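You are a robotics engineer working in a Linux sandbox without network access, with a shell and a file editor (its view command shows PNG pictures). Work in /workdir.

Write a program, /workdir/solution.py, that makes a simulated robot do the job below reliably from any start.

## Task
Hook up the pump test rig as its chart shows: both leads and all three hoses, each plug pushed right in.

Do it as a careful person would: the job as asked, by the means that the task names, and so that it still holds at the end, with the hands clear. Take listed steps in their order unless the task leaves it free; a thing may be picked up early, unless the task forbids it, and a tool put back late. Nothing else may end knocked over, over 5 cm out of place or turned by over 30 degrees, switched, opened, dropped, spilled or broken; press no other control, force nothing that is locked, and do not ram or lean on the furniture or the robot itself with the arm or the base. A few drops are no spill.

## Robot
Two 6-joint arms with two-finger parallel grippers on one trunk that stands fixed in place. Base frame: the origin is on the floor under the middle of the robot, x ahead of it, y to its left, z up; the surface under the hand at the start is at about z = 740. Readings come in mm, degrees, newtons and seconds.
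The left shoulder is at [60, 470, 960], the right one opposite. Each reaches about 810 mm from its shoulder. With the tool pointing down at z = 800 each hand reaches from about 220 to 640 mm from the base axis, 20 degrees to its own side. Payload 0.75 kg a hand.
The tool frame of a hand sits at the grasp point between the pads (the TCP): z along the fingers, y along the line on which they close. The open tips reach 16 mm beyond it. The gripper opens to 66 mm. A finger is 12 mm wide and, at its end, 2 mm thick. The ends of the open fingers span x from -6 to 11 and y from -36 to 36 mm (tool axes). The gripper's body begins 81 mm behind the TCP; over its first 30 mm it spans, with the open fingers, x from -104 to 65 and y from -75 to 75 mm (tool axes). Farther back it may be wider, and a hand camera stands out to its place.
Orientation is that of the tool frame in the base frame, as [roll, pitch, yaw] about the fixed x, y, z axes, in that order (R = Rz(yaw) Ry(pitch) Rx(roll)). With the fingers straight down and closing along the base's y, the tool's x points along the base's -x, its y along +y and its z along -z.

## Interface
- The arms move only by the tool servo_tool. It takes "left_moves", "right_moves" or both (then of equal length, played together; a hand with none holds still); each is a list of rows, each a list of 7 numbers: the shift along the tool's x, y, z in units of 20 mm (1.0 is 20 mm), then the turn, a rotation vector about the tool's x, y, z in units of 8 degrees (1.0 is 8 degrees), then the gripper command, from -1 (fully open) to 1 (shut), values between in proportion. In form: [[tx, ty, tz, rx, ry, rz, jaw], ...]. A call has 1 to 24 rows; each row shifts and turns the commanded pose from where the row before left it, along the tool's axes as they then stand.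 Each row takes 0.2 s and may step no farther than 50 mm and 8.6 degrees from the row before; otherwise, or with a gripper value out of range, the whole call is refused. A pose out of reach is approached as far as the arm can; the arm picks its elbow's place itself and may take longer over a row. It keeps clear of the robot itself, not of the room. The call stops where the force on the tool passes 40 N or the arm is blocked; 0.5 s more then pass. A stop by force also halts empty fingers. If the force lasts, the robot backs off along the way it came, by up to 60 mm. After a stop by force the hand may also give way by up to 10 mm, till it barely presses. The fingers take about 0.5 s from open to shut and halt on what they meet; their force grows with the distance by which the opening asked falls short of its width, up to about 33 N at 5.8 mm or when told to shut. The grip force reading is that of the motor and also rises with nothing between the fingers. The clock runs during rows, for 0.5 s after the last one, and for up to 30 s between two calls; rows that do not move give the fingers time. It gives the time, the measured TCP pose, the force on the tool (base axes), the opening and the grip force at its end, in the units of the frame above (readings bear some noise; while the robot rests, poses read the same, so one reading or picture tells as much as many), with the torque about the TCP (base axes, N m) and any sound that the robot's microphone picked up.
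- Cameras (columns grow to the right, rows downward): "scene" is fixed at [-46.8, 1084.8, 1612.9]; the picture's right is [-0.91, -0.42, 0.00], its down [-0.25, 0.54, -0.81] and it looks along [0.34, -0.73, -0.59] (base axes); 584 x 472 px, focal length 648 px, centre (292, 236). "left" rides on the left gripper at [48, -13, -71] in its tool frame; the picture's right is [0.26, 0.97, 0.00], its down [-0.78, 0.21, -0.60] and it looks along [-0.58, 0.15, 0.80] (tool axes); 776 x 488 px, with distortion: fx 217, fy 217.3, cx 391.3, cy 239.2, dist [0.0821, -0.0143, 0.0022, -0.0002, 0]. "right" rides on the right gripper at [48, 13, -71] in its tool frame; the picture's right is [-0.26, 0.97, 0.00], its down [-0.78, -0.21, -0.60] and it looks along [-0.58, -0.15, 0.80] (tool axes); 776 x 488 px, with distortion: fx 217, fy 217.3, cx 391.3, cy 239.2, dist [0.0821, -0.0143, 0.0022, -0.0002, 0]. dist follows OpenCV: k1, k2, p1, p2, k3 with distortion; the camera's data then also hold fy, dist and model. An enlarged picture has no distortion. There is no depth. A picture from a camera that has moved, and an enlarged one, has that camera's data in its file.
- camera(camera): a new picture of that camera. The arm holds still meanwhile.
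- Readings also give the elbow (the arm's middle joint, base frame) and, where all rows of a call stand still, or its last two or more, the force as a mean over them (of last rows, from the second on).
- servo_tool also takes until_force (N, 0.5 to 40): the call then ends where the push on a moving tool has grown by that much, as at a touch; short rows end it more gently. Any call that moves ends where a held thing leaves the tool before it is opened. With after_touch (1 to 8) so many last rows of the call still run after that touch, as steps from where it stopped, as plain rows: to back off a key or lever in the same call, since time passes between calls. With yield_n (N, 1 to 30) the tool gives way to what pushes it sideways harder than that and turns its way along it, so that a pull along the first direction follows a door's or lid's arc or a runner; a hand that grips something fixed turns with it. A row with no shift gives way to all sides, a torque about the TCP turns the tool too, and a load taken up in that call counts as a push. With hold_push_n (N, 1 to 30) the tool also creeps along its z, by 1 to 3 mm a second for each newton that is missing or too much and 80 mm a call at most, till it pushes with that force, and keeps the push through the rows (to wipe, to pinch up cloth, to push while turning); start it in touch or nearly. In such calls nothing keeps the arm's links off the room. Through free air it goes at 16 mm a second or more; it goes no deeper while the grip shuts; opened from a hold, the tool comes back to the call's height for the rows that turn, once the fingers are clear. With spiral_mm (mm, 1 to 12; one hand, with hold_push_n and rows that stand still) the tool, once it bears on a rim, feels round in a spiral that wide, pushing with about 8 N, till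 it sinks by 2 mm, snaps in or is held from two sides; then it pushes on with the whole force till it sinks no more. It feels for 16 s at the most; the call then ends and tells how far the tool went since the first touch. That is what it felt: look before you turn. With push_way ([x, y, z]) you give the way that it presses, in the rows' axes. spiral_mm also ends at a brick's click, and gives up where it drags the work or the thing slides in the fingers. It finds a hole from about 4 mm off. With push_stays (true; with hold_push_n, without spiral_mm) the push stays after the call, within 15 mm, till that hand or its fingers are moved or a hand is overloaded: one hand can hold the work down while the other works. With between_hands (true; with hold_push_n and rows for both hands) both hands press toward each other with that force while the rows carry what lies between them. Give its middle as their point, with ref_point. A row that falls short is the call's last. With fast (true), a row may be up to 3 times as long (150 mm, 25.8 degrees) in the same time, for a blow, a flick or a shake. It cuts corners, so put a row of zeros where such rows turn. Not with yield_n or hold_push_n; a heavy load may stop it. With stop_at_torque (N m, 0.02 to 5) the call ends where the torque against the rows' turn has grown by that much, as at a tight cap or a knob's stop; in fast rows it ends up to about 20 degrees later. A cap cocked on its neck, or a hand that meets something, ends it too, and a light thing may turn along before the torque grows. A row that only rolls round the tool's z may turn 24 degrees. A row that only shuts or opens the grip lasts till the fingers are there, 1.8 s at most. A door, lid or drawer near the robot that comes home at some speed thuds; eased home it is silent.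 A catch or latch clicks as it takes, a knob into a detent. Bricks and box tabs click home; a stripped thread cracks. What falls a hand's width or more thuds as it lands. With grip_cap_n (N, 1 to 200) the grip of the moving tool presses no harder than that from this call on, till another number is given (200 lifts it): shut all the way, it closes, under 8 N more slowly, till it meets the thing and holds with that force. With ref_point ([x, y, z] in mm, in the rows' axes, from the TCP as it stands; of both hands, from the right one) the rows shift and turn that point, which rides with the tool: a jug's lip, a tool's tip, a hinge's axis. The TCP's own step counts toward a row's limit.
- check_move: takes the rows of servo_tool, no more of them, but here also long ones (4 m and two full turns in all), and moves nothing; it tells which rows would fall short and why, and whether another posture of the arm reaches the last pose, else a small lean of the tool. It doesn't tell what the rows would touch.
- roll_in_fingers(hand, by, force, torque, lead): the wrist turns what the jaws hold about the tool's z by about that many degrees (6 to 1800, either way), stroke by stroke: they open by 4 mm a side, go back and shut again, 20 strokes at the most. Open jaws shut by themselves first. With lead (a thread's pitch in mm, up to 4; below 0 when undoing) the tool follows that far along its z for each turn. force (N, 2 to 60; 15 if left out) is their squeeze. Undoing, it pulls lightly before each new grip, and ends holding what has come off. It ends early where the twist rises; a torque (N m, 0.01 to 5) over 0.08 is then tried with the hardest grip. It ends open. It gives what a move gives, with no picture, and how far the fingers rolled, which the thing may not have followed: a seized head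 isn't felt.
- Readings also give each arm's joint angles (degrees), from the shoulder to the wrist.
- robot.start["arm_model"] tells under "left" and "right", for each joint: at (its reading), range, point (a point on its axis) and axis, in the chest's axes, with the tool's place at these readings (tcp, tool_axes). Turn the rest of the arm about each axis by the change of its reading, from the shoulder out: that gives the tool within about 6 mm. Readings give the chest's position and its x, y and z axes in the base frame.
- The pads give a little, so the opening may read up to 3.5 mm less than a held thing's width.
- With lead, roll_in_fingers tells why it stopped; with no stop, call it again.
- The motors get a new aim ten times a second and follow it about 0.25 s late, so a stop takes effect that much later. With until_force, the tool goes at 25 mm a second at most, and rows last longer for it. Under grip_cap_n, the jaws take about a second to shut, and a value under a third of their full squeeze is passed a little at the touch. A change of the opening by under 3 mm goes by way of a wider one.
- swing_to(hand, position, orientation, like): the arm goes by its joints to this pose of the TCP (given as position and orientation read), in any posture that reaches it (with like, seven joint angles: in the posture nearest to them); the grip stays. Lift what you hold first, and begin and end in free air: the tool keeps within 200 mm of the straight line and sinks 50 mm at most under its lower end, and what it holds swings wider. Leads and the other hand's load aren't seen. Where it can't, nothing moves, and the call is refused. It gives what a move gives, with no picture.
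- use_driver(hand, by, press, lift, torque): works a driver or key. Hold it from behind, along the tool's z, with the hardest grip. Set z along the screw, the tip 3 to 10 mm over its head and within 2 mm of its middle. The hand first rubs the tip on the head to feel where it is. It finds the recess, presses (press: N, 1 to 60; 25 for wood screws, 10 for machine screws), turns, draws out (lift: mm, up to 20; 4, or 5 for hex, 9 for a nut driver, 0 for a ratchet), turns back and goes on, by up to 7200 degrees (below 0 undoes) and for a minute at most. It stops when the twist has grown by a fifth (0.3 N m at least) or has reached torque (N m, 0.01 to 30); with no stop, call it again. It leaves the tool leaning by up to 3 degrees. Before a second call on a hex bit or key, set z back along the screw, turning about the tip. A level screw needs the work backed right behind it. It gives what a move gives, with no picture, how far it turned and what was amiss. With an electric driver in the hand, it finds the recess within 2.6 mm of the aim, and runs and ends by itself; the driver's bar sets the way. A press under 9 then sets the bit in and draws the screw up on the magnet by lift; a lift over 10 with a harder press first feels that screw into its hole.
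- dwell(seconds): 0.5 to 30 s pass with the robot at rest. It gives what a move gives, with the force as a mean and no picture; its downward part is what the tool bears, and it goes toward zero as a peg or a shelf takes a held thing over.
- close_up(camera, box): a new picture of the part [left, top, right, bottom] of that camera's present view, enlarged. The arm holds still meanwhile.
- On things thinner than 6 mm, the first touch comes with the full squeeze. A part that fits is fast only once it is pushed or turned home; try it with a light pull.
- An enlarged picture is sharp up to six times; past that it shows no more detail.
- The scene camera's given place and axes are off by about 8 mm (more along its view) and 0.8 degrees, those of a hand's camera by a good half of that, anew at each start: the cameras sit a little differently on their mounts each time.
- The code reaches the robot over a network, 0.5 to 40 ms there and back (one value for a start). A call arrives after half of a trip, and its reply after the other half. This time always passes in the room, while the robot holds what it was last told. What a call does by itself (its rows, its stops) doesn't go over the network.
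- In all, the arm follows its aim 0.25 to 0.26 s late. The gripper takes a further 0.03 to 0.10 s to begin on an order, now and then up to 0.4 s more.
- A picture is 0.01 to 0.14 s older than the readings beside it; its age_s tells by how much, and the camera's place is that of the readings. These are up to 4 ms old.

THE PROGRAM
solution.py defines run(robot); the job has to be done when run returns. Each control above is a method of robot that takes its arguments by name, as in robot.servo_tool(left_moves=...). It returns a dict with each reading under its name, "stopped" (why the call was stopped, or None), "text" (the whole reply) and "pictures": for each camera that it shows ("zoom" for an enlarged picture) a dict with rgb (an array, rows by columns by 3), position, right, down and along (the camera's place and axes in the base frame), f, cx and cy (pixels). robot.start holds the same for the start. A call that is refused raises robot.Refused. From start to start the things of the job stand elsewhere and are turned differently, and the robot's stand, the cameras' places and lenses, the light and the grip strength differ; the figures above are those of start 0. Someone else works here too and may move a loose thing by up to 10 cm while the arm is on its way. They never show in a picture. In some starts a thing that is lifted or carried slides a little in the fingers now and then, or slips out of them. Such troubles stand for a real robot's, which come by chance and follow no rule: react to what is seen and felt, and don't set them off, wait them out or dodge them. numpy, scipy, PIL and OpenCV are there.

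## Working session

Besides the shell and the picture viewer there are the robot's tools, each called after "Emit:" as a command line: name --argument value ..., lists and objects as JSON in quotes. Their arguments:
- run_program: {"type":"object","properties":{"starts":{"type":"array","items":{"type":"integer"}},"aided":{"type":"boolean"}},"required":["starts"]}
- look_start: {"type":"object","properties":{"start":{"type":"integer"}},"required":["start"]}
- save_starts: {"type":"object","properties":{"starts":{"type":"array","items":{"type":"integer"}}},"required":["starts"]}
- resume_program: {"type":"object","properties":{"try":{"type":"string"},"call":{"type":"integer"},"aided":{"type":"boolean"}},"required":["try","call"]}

Start 0 reads:
time: 0.0
left_position: [374.8, 332.8, 1052.3]
left_orientation: [179.6, -1.0, 179.8]
left_contact_force: [0.7, -0.1, 0.4]
left_ft_torque: [0.0, 0.0, 0.02]
left_grip_width: 66.4
left_gripper_force: 0.0
left_joint angles: [23.5, -2.3, 0.0, 94.2, 0.1, 89.2, 23.3]
left_elbow: [106.7, 450.9, 1260.6]
right_position: [286.7, 18.2, 1011.6]
right_orientation: [-178.8, -0.6, -179.6]
right_contact_force: [-0.1, 0.2, -0.3]
right_ft_torque: [0.0, 0.01, 0.01]
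right_grip_width: 65.9
right_gripper_force: 0.0
right_joint angles: [65.1, 45.1, 0.0, 29.1, 0.1, 107.2, 64.7]
right_elbow: [165.3, -239.2, 1131.5]
chest position: [-0.1, 0.1, 959.9]
chest axes: [[1.0, 0.0, 0.0], [0.0, 1.0, 0.0], [0.0, 0.0, 1.0]]
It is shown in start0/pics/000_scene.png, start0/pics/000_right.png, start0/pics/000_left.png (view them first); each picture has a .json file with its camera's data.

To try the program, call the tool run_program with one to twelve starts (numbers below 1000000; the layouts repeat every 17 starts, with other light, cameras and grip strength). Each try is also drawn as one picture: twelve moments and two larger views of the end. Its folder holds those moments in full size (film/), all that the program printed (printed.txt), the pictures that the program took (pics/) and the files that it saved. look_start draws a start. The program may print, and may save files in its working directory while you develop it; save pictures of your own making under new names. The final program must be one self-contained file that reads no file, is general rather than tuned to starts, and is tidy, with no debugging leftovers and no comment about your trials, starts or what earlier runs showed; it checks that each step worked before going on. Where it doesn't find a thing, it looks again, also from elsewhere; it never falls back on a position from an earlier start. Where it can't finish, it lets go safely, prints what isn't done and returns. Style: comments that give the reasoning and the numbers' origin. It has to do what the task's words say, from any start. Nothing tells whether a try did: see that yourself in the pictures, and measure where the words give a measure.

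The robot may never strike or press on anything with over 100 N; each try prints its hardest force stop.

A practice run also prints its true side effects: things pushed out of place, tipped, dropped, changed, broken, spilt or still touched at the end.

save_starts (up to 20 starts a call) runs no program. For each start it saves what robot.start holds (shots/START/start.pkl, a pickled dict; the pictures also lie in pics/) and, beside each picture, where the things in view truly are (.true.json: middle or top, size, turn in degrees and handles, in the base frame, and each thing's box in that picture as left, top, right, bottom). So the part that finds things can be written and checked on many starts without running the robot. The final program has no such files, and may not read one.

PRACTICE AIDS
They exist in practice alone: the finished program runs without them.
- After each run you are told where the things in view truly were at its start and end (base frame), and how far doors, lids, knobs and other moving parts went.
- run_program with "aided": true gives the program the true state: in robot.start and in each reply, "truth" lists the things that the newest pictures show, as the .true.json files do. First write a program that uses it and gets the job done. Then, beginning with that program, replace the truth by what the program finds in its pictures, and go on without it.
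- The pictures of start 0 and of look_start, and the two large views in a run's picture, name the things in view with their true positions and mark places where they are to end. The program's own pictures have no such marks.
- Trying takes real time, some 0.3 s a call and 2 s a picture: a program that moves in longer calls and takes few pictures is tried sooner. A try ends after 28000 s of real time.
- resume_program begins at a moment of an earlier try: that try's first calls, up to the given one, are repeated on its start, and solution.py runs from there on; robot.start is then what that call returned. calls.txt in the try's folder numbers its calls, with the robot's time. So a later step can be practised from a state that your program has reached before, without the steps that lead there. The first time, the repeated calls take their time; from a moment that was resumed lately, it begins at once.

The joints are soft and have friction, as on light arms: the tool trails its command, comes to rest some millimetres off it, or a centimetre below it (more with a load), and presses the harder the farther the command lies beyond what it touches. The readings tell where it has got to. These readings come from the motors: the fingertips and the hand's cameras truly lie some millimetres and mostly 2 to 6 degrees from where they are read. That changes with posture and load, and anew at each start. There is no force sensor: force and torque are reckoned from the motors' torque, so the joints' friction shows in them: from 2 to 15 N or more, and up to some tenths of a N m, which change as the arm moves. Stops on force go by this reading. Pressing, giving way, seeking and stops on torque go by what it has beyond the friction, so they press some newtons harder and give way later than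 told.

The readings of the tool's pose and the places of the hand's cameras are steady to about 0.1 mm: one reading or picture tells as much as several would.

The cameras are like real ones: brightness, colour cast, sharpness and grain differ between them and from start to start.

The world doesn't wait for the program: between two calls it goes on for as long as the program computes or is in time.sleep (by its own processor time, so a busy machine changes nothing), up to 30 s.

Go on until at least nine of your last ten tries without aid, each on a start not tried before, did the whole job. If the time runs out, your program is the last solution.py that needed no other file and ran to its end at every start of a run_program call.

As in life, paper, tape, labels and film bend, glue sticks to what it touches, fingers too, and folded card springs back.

```bash
cd /workdir; ls -laR . | head -50; cat start0/pics/*.json; nproc; free -g; python3 -c "import sys,cv2,numpy,scipy;print(sys.version,cv2.__version__,numpy.__version__,scipy.__version__)"; pip list 2>/dev/null
```

```text
.:
total 16
drwxr-xr-x  4 agent agent 4096 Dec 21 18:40 .
drwxr-xr-x 22 root  root  4096 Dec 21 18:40 ..
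drwxr-xr-x  2 agent agent 4096 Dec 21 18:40 pics
drwxr-xr-x  3 agent agent 4096 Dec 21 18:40 start0

./pics:
total 8
drwxr-xr-x 2 agent agent 4096 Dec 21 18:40 .
drwxr-xr-x 4 agent agent 4096 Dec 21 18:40 ..

./start0:
total 12
drwxr-xr-x 3 agent agent 4096 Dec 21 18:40 .
drwxr-xr-x 4 agent agent 4096 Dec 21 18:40 ..
drwxr-xr-x 2 agent agent 4096 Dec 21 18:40 pics

./start0/pics:
total 1452
drwxr-xr-x 2 agent agent   4096 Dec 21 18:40 .
drwxr-xr-x 3 agent agent   4096 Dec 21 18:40 ..
-rw-r--r-- 1 agent agent    274 Jan  1  1970 000_left.json
-rw-r--r-- 1 agent agent 525567 Jan  1  1970 000_left.png
-rw-r--r-- 1 agent agent    276 Jan  1  1970 000_right.json
-rw-r--r-- 1 agent agent 507715 Jan  1  1970 000_right.png
-rw-r--r-- 1 agent agent    198 Jan  1  1970 000_scene.json
-rw-r--r-- 1 agent agent 428176 Jan  1  1970 000_scene.png
{"position": [327.5, 318.2, 1124.3], "right": [-0.2546, 0.967, 0.0111], "down": [0.7868, 0.2005, 0.5836], "along": [0.5622, 0.1574, -0.8119], "f": 217.0, "cx": 391.3, "cy": 239.2, "fy": 217.3, "dist": [0.0821, -0.0143, 0.0022, -0.0002, 0], "model": "radial", "age_s": 0.018}{"position": [239.3, 31.6, 1082.0], "right": [0.2475, 0.9686, -0.0233], "down": [0.7843, -0.1862, 0.5919], "along": [0.5689, -0.1648, -0.8057], "f": 217.0, "cx": 391.3, "cy": 239.2, "fy": 217.3, "dist": [0.0821, -0.0143, 0.0022, -0.0002, 0], "model": "radial", "age_s": 0.022}{"position": [-46.8, 1084.8, 1612.9], "right": [-0.9089, -0.4169, 0.0], "down": [-0.2467, 0.5378, -0.8062], "along": [0.3361, -0.7327, -0.5917], "f": 648.4, "cx": 292.0, "cy": 236.0, "age_s": 0.038}2
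               total        used        free      shared  buff/cache   available
Mem:               3           0           3           0           0           3
Swap:              0           0           0
3.13.15 (main, Aug  5 2026, 12:25:43) [GCC 15.3.0] 4.12.0 2.3.5 1.16.1
```

View /workdir/start0/pics/000_scene.png

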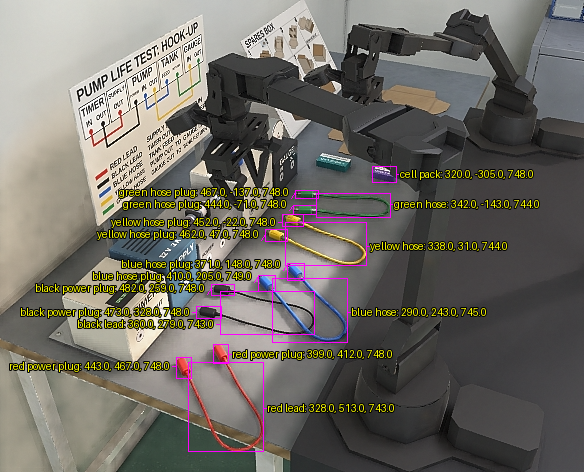

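View /workdir/start0/pics/000_right.png

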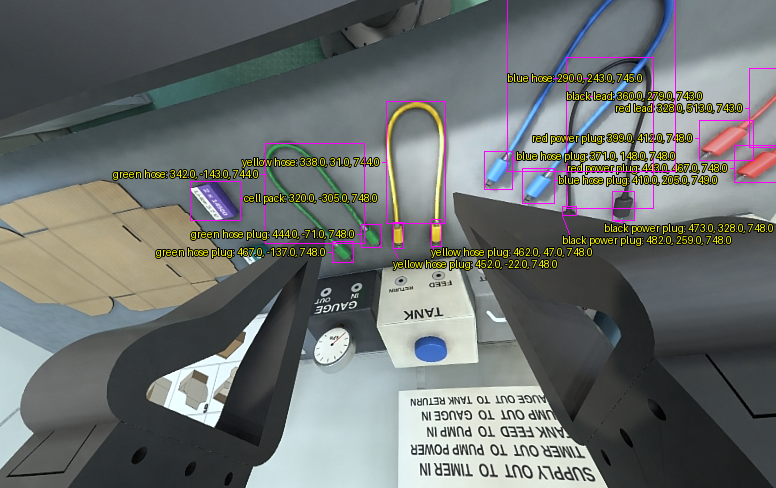

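View /workdir/start0/pics/000_left.png

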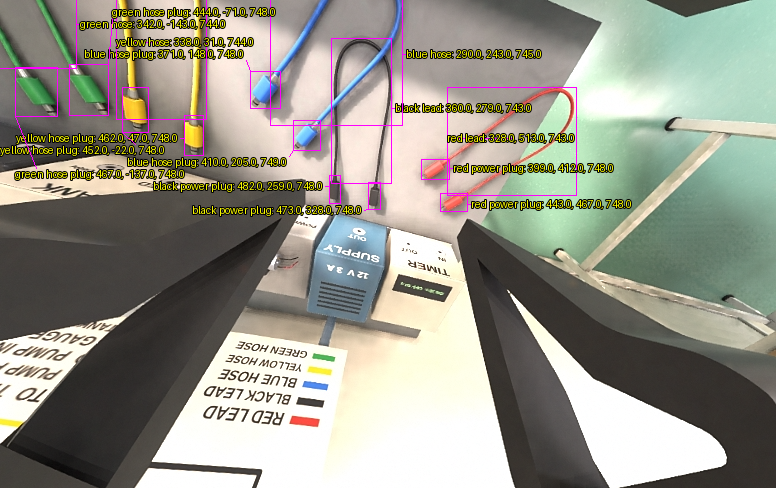

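Emit:
save_starts --starts '[0,1,2,3,4,5,6,7,8,9,10,11,12,13,14,15,16]'

```text
shots/0: start.pkl, pics/000_scene.true.json, pics/000_right.true.json, pics/000_left.true.json
shots/1: start.pkl, pics/000_scene.true.json, pics/000_right.true.json, pics/000_left.true.json
shots/2: start.pkl, pics/000_scene.true.json, pics/000_right.true.json, pics/000_left.true.json
shots/3: start.pkl, pics/000_scene.true.json, pics/000_right.true.json, pics/000_left.true.json
shots/4: start.pkl, pics/000_scene.true.json, pics/000_right.true.json, pics/000_left.true.json
shots/5: start.pkl, pics/000_scene.true.json, pics/000_right.true.json, pics/000_left.true.json
shots/6: start.pkl, pics/000_scene.true.json, pics/000_right.true.json, pics/000_left.true.json
shots/7: start.pkl, pics/000_scene.true.json, pics/000_right.true.json, pics/000_left.true.json
shots/8: start.pkl, pics/000_scene.true.json, pics/000_right.true.json, pics/000_left.true.json
shots/9: start.pkl, pics/000_scene.true.json, pics/000_right.true.json, pics/000_left.true.json
shots/10: start.pkl, pics/000_scene.true.json, pics/000_right.true.json, pics/000_left.true.json
shots/11: start.pkl, pics/000_scene.true.json, pics/000_right.true.json, pics/000_left.true.json
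shots/12: start.pkl, pics/000_scene.true.json, pics/000_right.true.json, pics/000_left.true.json
shots/13: start.pkl, pics/000_scene.true.json, pics/000_right.true.json, pics/000_left.true.json
shots/14: start.pkl, pics/000_scene.true.json, pics/000_right.true.json, pics/000_left.true.json
shots/15: start.pkl, pics/000_scene.true.json, pics/000_right.true.json, pics/000_left.true.json
shots/16: start.pkl, pics/000_scene.true.json, pics/000_right.true.json, pics/000_left.true.json
```

```bash
cd /workdir; ls -R shots/0; cat shots/0/pics/000_scene.true.json; echo; python3 -c "
import pickle
s=pickle.load(open('shots/0/start.pkl','rb'))
for k,v in s.items():
    if k=='pictures':
        for c,p in v.items(): print(c,{a:(b if a!='rgb' else b.shape) for a,b in p.items()})
    else: print(k,repr(v))
"
```

```text
shots/0:
pics
start.pkl

shots/0/pics:
000_left.json
000_left.png
000_left.true.json
000_right.json
000_right.png
000_right.true.json
000_scene.json
000_scene.png
000_scene.true.json
{"time_s": 0.0, "things": [{"name": "red lead", "centre": [328.0, 513.0, 743.0], "corners": [[258.0, 536.0, 742.0], [381.0, 427.0, 748.0], [424.0, 481.0, 748.0], [290.0, 576.0, 740.0]], "top_z": 748.0, "box": [188, 362, 263, 451]}, {"name": "red power plug", "centre": [443.0, 467.0, 748.0], "size": [16.0, 16.0, 50.0], "yaw": -128.0, "tilt": 90, "foot_top_z": [740.0, 756.0], "box": [176, 357, 191, 378]}, {"name": "red power plug", "centre": [399.0, 412.0, 748.0], "size": [16.0, 16.0, 50.0], "yaw": -128.0, "tilt": 90, "foot_top_z": [740.0, 756.0], "box": [213, 344, 228, 363]}, {"name": "black lead", "centre": [360.0, 279.0, 743.0], "corners": [[288.0, 297.0, 742.0], [294.0, 246.0, 742.0], [458.0, 256.0, 748.0], [450.0, 325.0, 748.0]], "top_z": 748.0, "box": [220, 291, 314, 334]}, {"name":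 "black power plug", "centre": [473.0, 328.0, 748.0], "size": [16.0, 16.0, 50.0], "yaw": -83.0, "tilt": 90, "foot_top_z": [740.0, 756.0], "box": [196, 306, 221, 318]}, {"name": "black power plug", "centre": [482.0, 259.0, 748.0], "size": [16.0, 16.0, 50.0], "yaw": -83.0, "tilt": 90, "foot_top_z": [740.0, 756.0], "box": [211, 284, 234, 295]}, {"name": "blue hose", "centre": [290.0, 243.0, 745.0], "corners": [[218.0, 260.0, 743.0], [349.0, 162.0, 748.0], [388.0, 219.0, 749.0], [247.0, 303.0, 745.0]], "top_z": 749.0, "box": [272, 278, 347, 342]}, {"name": "blue hose plug", "centre": [410.0, 205.0, 749.0], "size": [17.0, 17.0, 54.0], "yaw": -123.0, "tilt": 89, "foot_top_z": [740.0, 758.0], "box": [258, 275, 275, 291]}, {"name": "blue hose plug", "centre": [371.0, 148.0, 748.0], "size": [17.0, 17.0, 54.0], "yaw": -124.0, "tilt": 90, "foot_top_z": [740.0, 757.0], "box": [287, 263, 304, 280]}, {"name": "yellow hose", "centre": [338.0, 31.0, 744.0], "corners": [[266.0, 16.0, 743.0], [426.0, -18.0, 748.0], [437.0, 51.0, 748.0], [273.0, 68.0, 743.0]], "top_z": 748.0, "box": [285, 222, 366, 265]}, {"name": "yellow hose plug", "centre": [462.0, 47.0, 748.0], "size": [17.0, 17.0, 54.0], "yaw": -99.0, "tilt": 90, "foot_top_z": [740.0, 757.0], "box": [265, 229, 287, 241]}, {"name": "yellow hose plug", "centre": [452.0, -22.0, 748.0], "size": [17.0, 17.0, 54.0], "yaw": -99.0, "tilt": 90, "foot_top_z": [740.0, 757.0], "box": [282, 214, 303, 226]}, {"name": "green hose", "centre": [342.0, -143.0, 744.0], "corners": [[268.0, -142.0, 743.0], [285.0, -191.0, 743.0], [442.0, -145.0, 748.0], [419.0, -79.0, 748.0]], "top_z": 748.0, "box": [316, 193, 390, 217]}, {"name": "green hose plug", "centre": [444.0, -71.0, 748.0], "size": [17.0, 17.0, 54.0], "yaw": -71.0, "tilt": 90, "foot_top_z": [740.0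, 757.0], "box": [293, 205, 316, 214]}, {"name": "green hose plug", "centre": [467.0, -137.0, 748.0], "size": [17.0, 17.0, 54.0], "yaw": -71.0, "tilt": 90, "foot_top_z": [740.0, 757.0], "box": [295, 190, 318, 198]}, {"name": "cell pack", "centre": [320.0, -305.0, 748.0], "size": [58.0, 34.0, 17.0], "yaw": 0.0, "tilt": 0, "foot_top_z": [740.0, 757.0], "box": [372, 166, 396, 182]}]}
stopped None
text 'time: 0.0\nleft_position: [374.8, 332.8, 1052.3]\nleft_orientation: [179.6, -1.0, 179.8]\nleft_contact_force: [0.7, -0.1, 0.4]\nleft_ft_torque: [0.0, 0.0, 0.02]\nleft_grip_width: 66.4\nleft_gripper_force: 0.0\nleft_joint angles: [23.5, -2.3, 0.0, 94.2, 0.1, 89.2, 23.3]\nleft_elbow: [106.7, 450.9, 1260.6]\nright_position: [286.7, 18.2, 1011.6]\nright_orientation: [-178.8, -0.6, -179.6]\nright_contact_force: [-0.1, 0.2, -0.3]\nright_ft_torque: [0.0, 0.01, 0.01]\nright_grip_width: 65.9\nright_gripper_force: 0.0\nright_joint angles: [65.1, 45.1, 0.0, 29.1, 0.1, 107.2, 64.7]\nright_elbow: [165.3, -239.2, 1131.5]\nchest position: [-0.1, 0.1, 959.9]\nchest axes: [[1.0, 0.0, 0.0], [0.0, 1.0, 0.0], [0.0, 0.0, 1.0]]'
time 0.0
left_position [374.8, 332.8, 1052.3]
left_orientation [179.6, -1.0, 179.8]
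left_contact_force [0.7, -0.1, 0.4]
left_ft_torque [0.0, 0.0, 0.02]
left_grip_width 66.4
left_gripper_force 0.0
left_joint angles [23.5, -2.3, 0.0, 94.2, 0.1, 89.2, 23.3]
left_elbow [106.7, 450.9, 1260.6]
right_position [286.7, 18.2, 1011.6]
right_orientation [-178.8, -0.6, -179.6]
right_contact_force [-0.1, 0.2, -0.3]
right_ft_torque [0.0, 0.01, 0.01]
right_grip_width 65.9
right_gripper_force 0.0
right_joint angles [65.1, 45.1, 0.0, 29.1, 0.1, 107.2, 64.7]
right_elbow [165.3, -239.2, 1131.5]
chest position [-0.1, 0.1, 959.9]
chest axes [[1.0, 0.0, 0.0], [0.0, 1.0, 0.0], [0.0, 0.0, 1.0]]
scene {'position': array([ -46.8, 1084.8, 1612.9]), 'right': array([-0.9089, -0.4169,  0.    ]), 'down': array([-0.2467,  0.5378, -0.8062]), 'along': array([ 0.3361, -0.7327, -0.5917]), 'f': 648.4, 'cx': 292.0, 'cy': 236.0, 'age_s': 0.038, 'rgb': (472, 584, 3)}
right {'position': array([ 239.3,   31.6, 1082. ]), 'right': array([ 0.2475,  0.9686, -0.0233]), 'down': array([ 0.7843, -0.1862,  0.5919]), 'along': array([ 0.5689, -0.1648, -0.8057]), 'f': 217.0, 'cx': 391.3, 'cy': 239.2, 'fy': 217.3, 'dist': array([ 0.0821, -0.0143,  0.0022, -0.0002,  0.    ]), 'model': 'radial', 'age_s': 0.022, 'rgb': (488, 776, 3)}
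left {'position': array([ 327.5,  318.2, 1124.3]), 'right': array([-0.2546,  0.967 ,  0.0111]), 'down': array([0.7868, 0.2005, 0.5836]), 'along': array([ 0.5622,  0.1574, -0.8119]), 'f': 217.0, 'cx': 391.3, 'cy': 239.2, 'fy': 217.3, 'dist': array([ 0.0821, -0.0143,  0.0022, -0.0002,  0.    ]), 'model': 'radial', 'age_s': 0.018, 'rgb': (488, 776, 3)}
arm_model {'left': {'at': [23.51, -2.28, 0.0, 94.22, 0.06, 89.19, 23.31], 'range': [[-175.0, 175.0], [-104.0, 70.0], [0.0, 0.0], [2.0, 178.0], [-175.0, 175.0], [-105.0, 126.0], [-175.0, 175.0]], 'point': [[60.0, 470.0, -48.0], [60.0, 470.0, 0.0], [60.0, 470.0, 0.0], [103.6, 451.0, 302.1], [286.9, 371.3, 295.3], [378.6, 331.4, 291.9], [376.6, 332.1, 187.2]], 'axis': [[0.0, 0.0, -1.0], [0.3989, 0.917, 0.0], [0.0, 0.0, 0.0], [0.3989, 0.917, 0.0], [-0.9165, 0.3987, 0.034], [0.3989, 0.917, -0.0011], [0.0186, -0.0069, 0.9998]], 'slides': [False, False, False, False, False, False, False], 'tcp': [374.9, 332.8, 92.2], 'tool_axes': [[-0.9998, 0.0026, 0.0179], [0.0028, 1.0, 0.0069], [-0.0178, 0.0069, -0.9998]]}, 'right': {'at': [65.09, 45.1, 0.0, 29.06, 0.1, 107.22, 64.66], 'range': [[-175.0, 175.0], [-104.0, 70.0], [0.0, 0.0], [2.0, 178.0], [-175.0, 175.0], [-105.0, 126.0], [-175.0, 175.0]], 'point': [[60.0, -470.0, -48.1], [60.0, -470.0, 0.0], [60.0, -470.0, 0.0], [167.2, -239.1, 169.6], [248.2, -64.6, 224.2], [288.7, 22.6, 251.4], [287.5, 20.4, 146.7]], 'axis': [[0.0, 0.0, 1.0], [-0.907, 0.4211, 0.0], [0.0, 0.0, 0.0], [-0.907, 0.4211, 0.0], [0.4052, 0.8726, 0.2729], [-0.9072, 0.4207, 0.0017], [-0.0117, -0.0211, -0.9997]], 'slides': [False, False, False, False, False, False, False], 'tcp': [286.5, 18.4, 51.8], 'tool_axes': [[-0.9999, -0.0072, 0.0111], [-0.0074, 0.9998, -0.021], [-0.0109, -0.0211, -0.9997]]}}
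```

```bash
cd /workdir; mkdir -p tmp; python3 -c "
import cv2,numpy as np
ims=[cv2.imread(f'shots/{i}/pics/000_scene.png') for i in range(17)]
for k in range(3):
    sub=ims[k*6:k*6+6]
    while len(sub)<6: sub.append(np.zeros_like(ims[0]))
    cv2.imwrite(f'tmp/m{k}.png',np.vstack([np.hstack(sub[:3]),np.hstack(sub[3:])]))
"
```

```text
(no output)
```

View /workdir/tmp/m0.png

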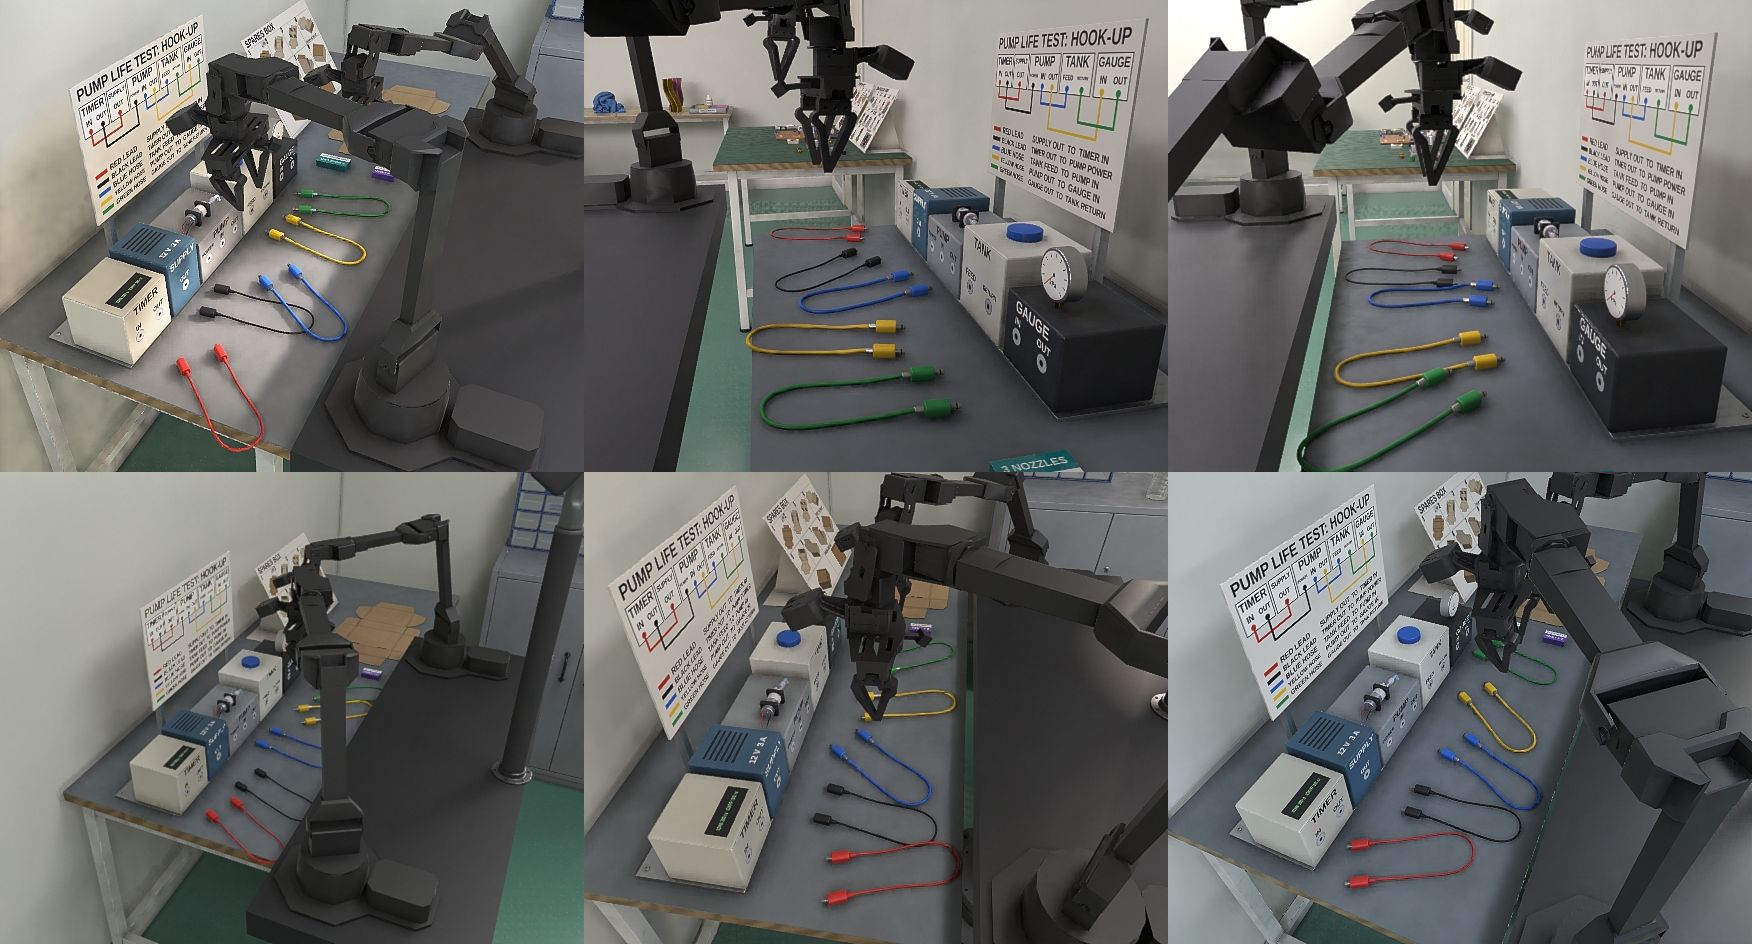

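View /workdir/tmp/m1.png

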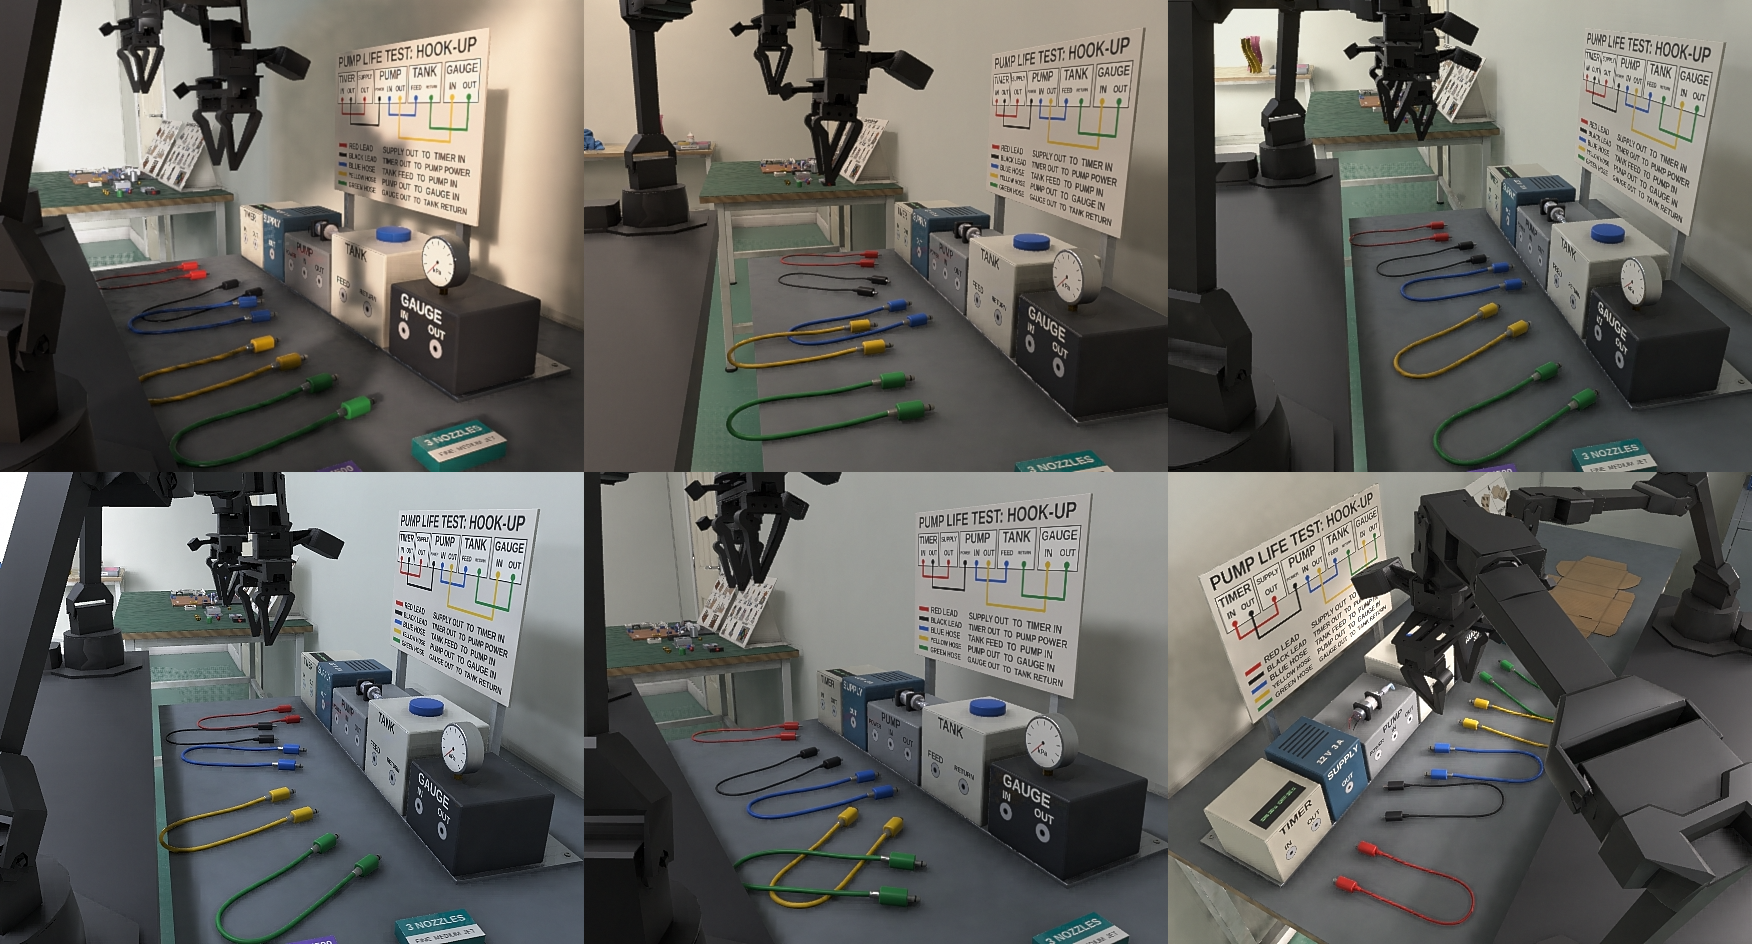

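View /workdir/tmp/m2.png

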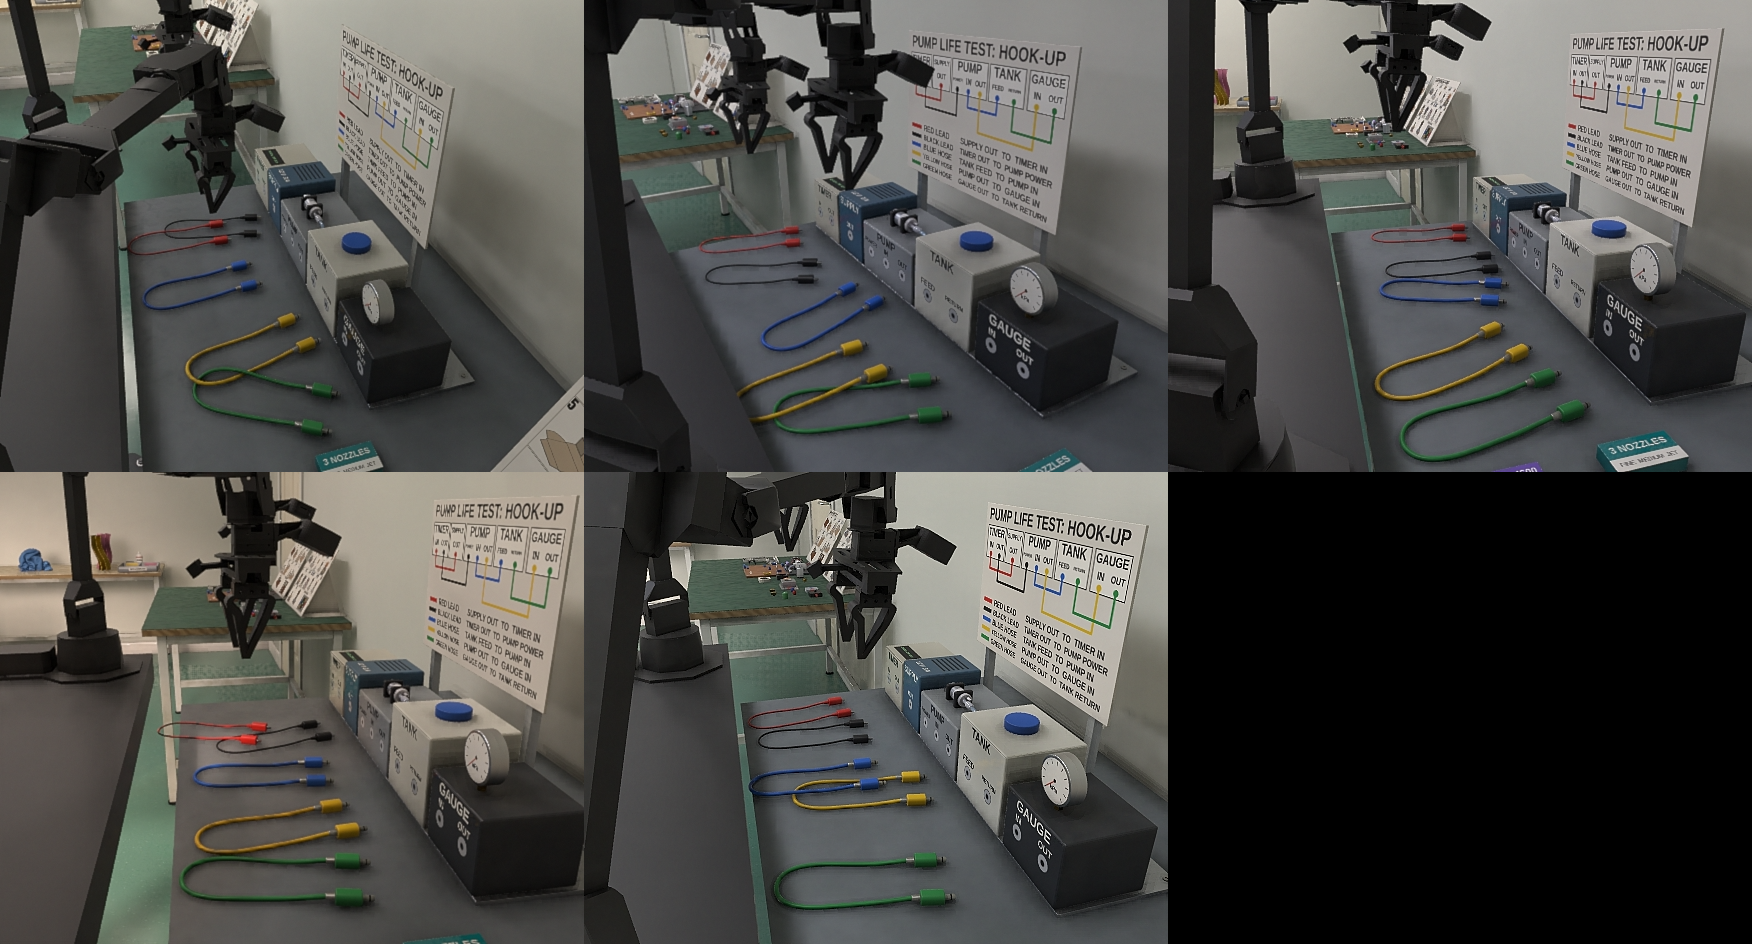

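```bash
cd /workdir; python3 -c "
import pickle,json,numpy as np
for i in range(17):
    s=pickle.load(open(f'shots/{i}/start.pkl','rb'))
    print('---',i,'L',s['left_position'],s['left_orientation'],'R',s['right_position'],s['right_orientation'],s['chest position'],s['arm_model']['left']['point'][1],s['arm_model']['right']['point'][1], s['pictures']['scene']['position'], s['pictures']['left']['f'], s['pictures']['left']['dist'])
    seen={}
    for c in ['scene','left','right']:
        for t in json.load(open(f'shots/{i}/pics/000_{c}.true.json'))['things']:
            seen[(t['name'],tuple(t['centre']))]=t
    print('   ',' | '.join(f\"{k[0].split()[0][:3]} {[int(v) for v in k[1]]} {t.get('yaw',0)+90:.0f}/{t.get('tilt')}\" for k,t in sorted(seen.items()) if 'plug' in k[0]))
    print('   ',set(k[0] for k in seen if 'plug' not in k[0] and 'lead' not in k[0] and 'hose' not in k[0]))
"
```

```text
--- 0 L [374.8, 332.8, 1052.3] [179.6, -1.0, 179.8] R [286.7, 18.2, 1011.6] [-178.8, -0.6, -179.6] [-0.1, 0.1, 959.9] [60.0, 470.0, 0.0] [60.0, -470.0, 0.0] [ -46.8 1084.8 1612.9] 217.0 [ 0.0821 -0.0143  0.0022 -0.0002  0.    ]
    bla [473, 328, 748] 7/90 | bla [482, 259, 748] 7/90 | blu [371, 148, 748] -34/90 | blu [410, 205, 749] -33/89 | gre [444, -71, 748] 19/90 | gre [467, -137, 748] 19/90 | red [399, 412, 748] -38/90 | red [443, 467, 748] -38/90 | yel [452, -22, 748] -9/90 | yel [462, 47, 748] -9/90
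    {'cell pack'}
--- 1 L [314.7, 276.4, 1104.5] [179.3, -0.9, 179.9] R [349.0, -40.8, 1011.8] [-178.8, -0.8, -179.6] [0.3, -0.1, 960.0] [60.0, 470.0, 0.0] [60.0, -470.0, 0.0] [ 275.  -715.8 1133.4] 217.0 [ 0.0821 -0.0143  0.0022 -0.0002  0.    ]
    bla [434, 292, 748] 33/90 | bla [472, 233, 748] 33/90 | blu [508, 151, 748] 12/90 | blu [522, 83, 748] 12/90 | gre [451, -233, 748] -3/90 | gre [455, -163, 748] -3/90 | red [460, 384, 748] -18/90 | red [482, 451, 748] -18/90 | yel [420, -100, 748] -15/90 | yel [439, -32, 748] -15/90
    {'cell pack'}
--- 2 L [380.4, 338.7, 1096.4] [179.6, -1.0, 179.9] R [351.5, -8.7, 1011.3] [-178.8, -0.8, -179.6] [0.0, -0.1, 960.0] [60.0, 470.0, 0.0] [60.0, -470.0, 0.0] [ 276.8 -703.2 1148.5] 217.0 [ 0.0821 -0.0143  0.0022 -0.0002  0.    ]
    bla [395, 234, 748] -14/90 | bla [413, 302, 748] -14/90 | blu [445, 144, 748] -20/90 | blu [468, 210, 748] -20/90 | gre [345, -78, 748] 31/90 | gre [381, -137, 748] 31/90 | red [418, 374, 748] -28/90 | red [451, 435, 748] -28/90 | yel [409, 18, 748] 8/90 | yel [419, -51, 748] 8/90
    {'cell pack'}
--- 3 L [276.9, 83.5, 1067.1] [178.9, -0.6, 179.8] R [370.0, -192.9, 1013.8] [-179.2, -0.9, -179.7] [-0.0, -0.0, 960.0] [60.0, 470.0, 0.0] [60.0, -470.0, 0.0] [-202.4 1279.  1773.1] 217.0 [ 0.0821 -0.0143  0.0022 -0.0002  0.    ]
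    bla [374, 138, 748] -17/90 | bla [395, 205, 748] -17/90 | blu [413, -43, 748] -8/90 | blu [423, 26, 748] -8/90 | gre [365, -256, 748] 24/90 | gre [394, -320, 748] 24/90 | red [376, 264, 748] -27/90 | red [407, 327, 748] -27/90 | yel [348, -129, 748] 40/90 | yel [393, -182, 748] 40/90
    {'nozzle pack'}
--- 4 L [338.1, 307.8, 1053.0] [179.4, -0.9, 179.9] R [350.1, -30.0, 1011.6] [-178.9, -0.8, -179.5] [0.0, -0.1, 960.1] [60.0, 470.0, 0.0] [60.0, -470.0, 0.0] [ 273.1  789.2 1459. ] 217.0 [ 0.0821 -0.0143  0.0022 -0.0002  0.    ]
    bla [430, 234, 748] -8/90 | bla [438, 304, 748] -6/90 | blu [402, 84, 748] -38/90 | blu [446, 138, 748] -38/90 | gre [379, -150, 748] 34/90 | gre [418, -208, 748] 34/90 | red [381, 441, 748] 23/90 | red [391, 371, 748] 18/90 | yel [399, 23, 748] 18/90 | yel [420, -43, 748] 18/90
    {'cell pack'}
--- 5 L [290.4, 203.9, 1113.0] [179.1, -0.8, 179.9] R [281.7, -61.8, 1047.2] [-178.9, -0.5, -179.7] [-0.0, -0.0, 959.9] [60.0, 470.0, 0.0] [60.0, -470.0, 0.0] [ 134.1  716.6 1517.9] 217.0 [ 0.0821 -0.0143  0.0022 -0.0002  0.    ]
    bla [420, 286, 748] 4/90 | bla [427, 232, 748] 6/90 | blu [388, 72, 748] -22/90 | blu [419, 131, 748] -11/90 | gre [462, -279, 748] -14/90 | gre [480, -211, 748] -14/90 | red [442, 442, 748] 31/90 | red [477, 382, 748] 33/90 | yel [409, -98, 748] -35/90 | yel [453, -43, 748] -34/90
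    {'cell pack'}
--- 6 L [289.4, 204.7, 1113.9] [179.1, -0.7, 179.8] R [342.4, -82.5, 1012.0] [-178.9, -0.8, -179.7] [-0.2, -0.2, 960.1] [60.0, 470.0, 0.0] [60.0, -470.0, 0.0] [ 101.9 -789.7 1079.2] 217.0 [ 0.0821 -0.0143  0.0022 -0.0002  0.    ]
    bla [430, 198, 748] 18/90 | bla [452, 131, 748] 18/90 | blu [421, 16, 748] -4/90 | blu [426, 87, 749] -10/88 | gre [401, -225, 748] 8/90 | gre [411, -295, 748] 8/90 | red [393, 287, 748] -2/90 | red [395, 357, 748] -2/90 | yel [383, -87, 748] 7/90 | yel [392, -156, 748] 7/90
    {'cell pack'}
--- 7 L [297.7, 192.2, 1113.8] [179.1, -0.7, 179.8] R [341.5, -87.4, 1013.4] [-179.0, -0.6, -179.7] [0.1, 0.1, 959.9] [60.0, 470.0, 0.0] [60.0, -470.0, 0.0] [ 236.3 -726.5 1091.4] 217.0 [ 0.0821 -0.0143  0.0022 -0.0002  0.    ]
    bla [445, 186, 748] -35/90 | bla [486, 243, 748] -35/90 | blu [483, 103, 748] 11/90 | blu [496, 35, 748] 12/90 | gre [406, -140, 748] 1/90 | gre [407, -210, 748] 1/90 | red [489, 357, 748] -20/90 | red [513, 422, 748] -20/90 | yel [403, 33, 749] 2/89 | yel [406, -43, 748] 3/90
    {'cell pack'}
--- 8 L [331.7, 122.4, 1013.7] [179.0, -0.8, 179.9] R [270.8, -100.9, 1076.1] [-179.0, -0.6, -179.6] [0.1, 0.2, 960.0] [60.0, 470.0, 0.0] [60.0, -470.0, 0.0] [ 204.3 -862.8 1229.9] 217.0 [ 0.0821 -0.0143  0.0022 -0.0002  0.    ]
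    bla [429, 154, 748] 8/90 | bla [439, 85, 748] 8/90 | blu [473, 38, 748] 3/90 | blu [477, -32, 748] 3/90 | gre [447, -284, 748] 23/90 | gre [473, -348, 748] 23/90 | red [386, 208, 748] -3/90 | red [389, 278, 748] -3/90 | yel [409, -110, 748] 27/90 | yel [440, -172, 748] 27/90
    set()
--- 9 L [320.5, 149.6, 1035.0] [179.1, -0.7, 179.9] R [346.1, -63.2, 1012.6] [-179.0, -0.8, -179.6] [-0.1, -0.1, 960.1] [60.0, 470.0, 0.0] [60.0, -470.0, 0.0] [ 188.4 -819.4 1164.8] 217.0 [ 0.0821 -0.0143  0.0022 -0.0002  0.    ]
    bla [392, 162, 748] -10/90 | bla [403, 231, 748] -10/90 | blu [405, 36, 748] -21/90 | blu [430, 101, 748] -21/90 | gre [396, -212, 748] 31/90 | gre [432, -272, 748] 31/90 | red [468, 328, 748] 1/90 | red [470, 258, 748] 1/90 | yel [367, -67, 748] 15/90 | yel [385, -134, 748] 15/90
    {'cell pack'}
--- 10 L [320.8, 149.3, 1065.1] [179.1, -0.8, 179.8] R [265.2, -115.3, 1089.1] [-179.0, -0.4, -179.7] [-0.0, -0.1, 960.0] [60.0, 470.0, 0.0] [60.0, -470.0, 0.0] [  78.4 -781.3 1109.7] 217.0 [ 0.0821 -0.0143  0.0022 -0.0002  0.    ]
    bla [431, 164, 748] 14/90 | bla [448, 97, 748] 14/90 | blu [466, -59, 748] -4/90 | blu [471, 11, 748] -4/90 | gre [346, -306, 749] -35/87 | gre [390, -248, 749] -39/87 | red [430, 275, 748] -25/90 | red [460, 339, 748] -25/90 | yel [383, -107, 748] 35/90 | yel [424, -165, 748] 35/90
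    set()
--- 11 L [304.9, 286.8, 1117.4] [179.4, -0.9, -179.9] R [347.6, -53.7, 1012.0] [-178.9, -0.8, -179.5] [0.1, 0.2, 960.1] [60.0, 470.0, 0.0] [60.0, -470.0, 0.0] [  77.   691.1 1498.3] 217.0 [ 0.0821 -0.0143  0.0022 -0.0002  0.    ]
    bla [442, 258, 748] 31/90 | bla [477, 198, 748] 31/90 | blu [421, 137, 748] 24/90 | blu [450, 73, 748] 24/90 | gre [447, -242, 748] -21/90 | gre [472, -177, 748] -21/90 | red [435, 404, 748] 7/90 | red [444, 335, 748] 7/90 | yel [432, -18, 748] 7/90 | yel [440, -87, 748] 7/90
    {'cell pack'}
--- 12 L [343.5, 238.9, 1088.8] [179.2, -0.9, 179.9] R [345.6, -67.0, 1012.5] [-178.9, -0.8, -179.7] [0.0, 0.0, 960.0] [60.0, 470.0, 0.0] [60.0, -470.0, 0.0] [ 263.4 -785.1 1403.5] 217.0 [ 0.0821 -0.0143  0.0022 -0.0002  0.    ]
    bla [462, 195, 748] -14/90 | bla [479, 263, 748] -14/90 | blu [414, 82, 748] 4/90 | blu [418, 12, 748] 4/90 | gre [434, -335, 748] -31/90 | gre [470, -275, 748] -31/90 | red [393, 187, 748] -2/90 | red [395, 257, 748] -3/90 | yel [461, -105, 748] 12/90 | yel [476, -174, 748] 12/90
    {'cell pack'}
--- 13 L [333.1, 117.6, 1013.5] [179.2, -0.7, 179.8] R [358.6, -213.7, 1046.0] [-179.2, -0.9, -179.7] [-0.1, -0.2, 959.9] [60.0, 470.0, 0.0] [60.0, -470.0, 0.0] [  84.4 -794.  1244.7] 217.0 [ 0.0821 -0.0143  0.0022 -0.0002  0.    ]
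    bla [403, 67, 748] -29/90 | bla [437, 128, 748] -29/90 | blu [455, -8, 748] 15/90 | blu [474, -75, 748] 15/90 | gre [403, -354, 748] -23/90 | gre [430, -289, 748] -23/90 | red [442, 233, 748] -19/90 | red [465, 299, 748] -19/90 | yel [381, -174, 748] -3/90 | yel [383, -246, 749] 3/88
    {'cell pack'}
--- 14 L [313.4, 165.4, 1035.8] [179.0, -0.7, 179.9] R [273.0, -94.9, 1069.8] [-179.0, -0.6, -179.6] [0.0, -0.0, 960.0] [60.0, 470.0, 0.0] [60.0, -470.0, 0.0] [ 148.4 -789.3 1164.4] 217.0 [ 0.0821 -0.0143  0.0022 -0.0002  0.    ]
    bla [472, 115, 748] -8/90 | bla [481, 184, 748] -8/90 | blu [429, -15, 748] -24/90 | blu [458, 49, 748] -24/90 | gre [421, -245, 748] 11/90 | gre [425, -315, 748] 10/90 | red [464, 301, 748] -14/90 | red [480, 369, 748] -14/90 | yel [397, -109, 748] 24/90 | yel [412, -180, 748] 22/90
    set()
--- 15 L [396.4, 310.0, 1040.0] [179.4, -1.0, 179.8] R [340.0, -92.0, 1013.0] [-179.0, -0.7, -179.8] [-0.0, -0.1, 960.0] [60.0, 470.0, 0.0] [60.0, -470.0, 0.0] [ 284.5 -785.1 1175.5] 217.0 [ 0.0821 -0.0143  0.0022 -0.0002  0.    ]
    bla [499, 295, 748] 11/90 | bla [513, 227, 748] 11/90 | blu [463, 44, 748] -8/90 | blu [473, 114, 748] -8/90 | gre [440, -247, 748] -13/90 | gre [456, -179, 748] -13/90 | red [371, 235, 748] -22/89 | red [398, 300, 748] -22/90 | yel [468, -40, 748] 5/90 | yel [474, -110, 748] 5/90
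    {'cell pack'}
--- 16 L [291.9, 201.8, 1131.7] [179.1, -0.8, 179.9] R [339.5, -95.6, 1039.3] [-178.9, -0.7, -179.7] [0.1, -0.1, 959.9] [60.0, 470.0, 0.0] [60.0, -470.0, 0.0] [ 184.2 -739.5 1242.1] 217.0 [ 0.0821 -0.0143  0.0022 -0.0002  0.    ]
    bla [409, 178, 748] -7/90 | bla [417, 248, 748] -7/90 | blu [385, 15, 748] -5/90 | blu [390, 85, 748] -5/90 | gre [393, -259, 748] -13/90 | gre [409, -191, 748] -13/90 | red [398, 374, 748] 5/90 | red [403, 304, 748] 4/90 | yel [445, -51, 748] -11/90 | yel [459, 17, 748] -11/90
    {'cell pack'}
```

```bash
cd /workdir; cat > lib0.py <<'EOF'
import numpy as np, cv2, time, pickle
from scipy.spatial.transform import Rotation as Rot
np.set_printoptions(precision=2, suppress=True, linewidth=200)
def rpy(o): return Rot.from_euler('xyz', o, degrees=True).as_matrix()
def Rz(a): return Rot.from_euler('z', a, degrees=True).as_matrix()
def Ry(a): return Rot.from_euler('y', a, degrees=True).as_matrix()
DOWN=np.diag([-1.,1,-1])
def tool(yaw,pitch): return Rz(yaw)@Ry(-pitch)@DOWN
class Arm:
    def __init__(s,robot,name):
        s.r=robot; s.n=name; s.jaw=-1; s.read(robot.start); s.cp=s.p.copy(); s.cR=s.R.copy()
    def read(s,d):
        s.d=d; s.p=np.array(d[s.n+'_position']); s.R=rpy(d[s.n+'_orientation']); s.f=np.array(d[s.n+'_contact_force'])
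    def rows(s,p,R,step=25,turn=6,n=None):
        dp=np.asarray(p)-s.cp; rv=Rot.from_matrix(s.cR.T@R).as_rotvec(degrees=True)
        n=n or max(1,int(np.ceil(max(np.linalg.norm(dp)/step,np.linalg.norm(rv)/turn))))
        out=[];Rc=s.cR.copy()
        for i in range(n):
            out.append([*(Rc.T@dp/n/20),*(rv/n/8),s.jaw]); Rc=Rc@Rot.from_rotvec(rv/n,degrees=True).as_matrix()
        return [[float(v) for v in r] for r in out]
    def go(s,p,R,step=25,turn=6,n=None,extra=0,**kw):
        rows=s.rows(p,R,step,turn,n)+[[0,0,0,0,0,0,s.jaw]]*extra
        for k in range(0,len(rows),24):
            d=s.r.servo_tool(**{s.n+'_moves':rows[k:k+24]},**kw); s.read(d)
        s.cp=np.array(p,float); s.cR=R.copy()
        print(s.n,'t',d['time'],'cmd',s.cp,'err',s.p-s.cp,'rot',Rot.from_matrix(s.R@R.T).as_rotvec(degrees=True),'f',s.f,'w',d[s.n+'_grip_width'],d['stopped'],list(d.get('pictures',{})))
        return d
EOF
cat > e1.py <<'EOF'
def run(robot):
    L=Arm(robot,'left');R=Arm(robot,'right')
    d=L.go([330,420,950],tool(0,0)); print(d['text'])
    d=R.go([400,-20,900],tool(0,30)); print(d['text'])
    R.go([400,-20,900],tool(0,30))
    R.go([400,-20,900],tool(0,30))
    d=robot.camera(camera='right'); print(d['text'])
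    R.go([450,-20,830],tool(0,35))
    d=robot.camera(camera='right')
    d=robot.close_up(camera='right',box=[290,100,490,250]); print(d['text']); print({k:v for k,v in d['pictures']['zoom'].items() if k!='rgb'},d['pictures']['zoom']['rgb'].shape)
    d=robot.camera(camera='scene')
    d=robot.close_up(camera='scene',box=[50,0,250,240])
    for k in range(5): R.go([450,-20+k+1,830],tool(0,35))
    for k in range(5): R.go([450,-15-k-1,830],tool(0,35))
    for k in range(5): R.go([450,-20,830+k+1],tool(0,35))
    for k in range(5): R.go([450,-20,835-k-1],tool(0,35))
    L.go([430,330,850],tool(0,30))
    d=robot.camera(camera='left')
    L.go([440,330,800],tool(0,30))
    d=robot.camera(camera='left')
    d=robot.close_up(camera='left',box=[250,60,530,250])
    print(robot.check_move(left_moves=[[0,0,20,0,0,0,-1]])['text'])
EOF
cat lib0.py e1.py > solution.py
```

```text
(no output)
```

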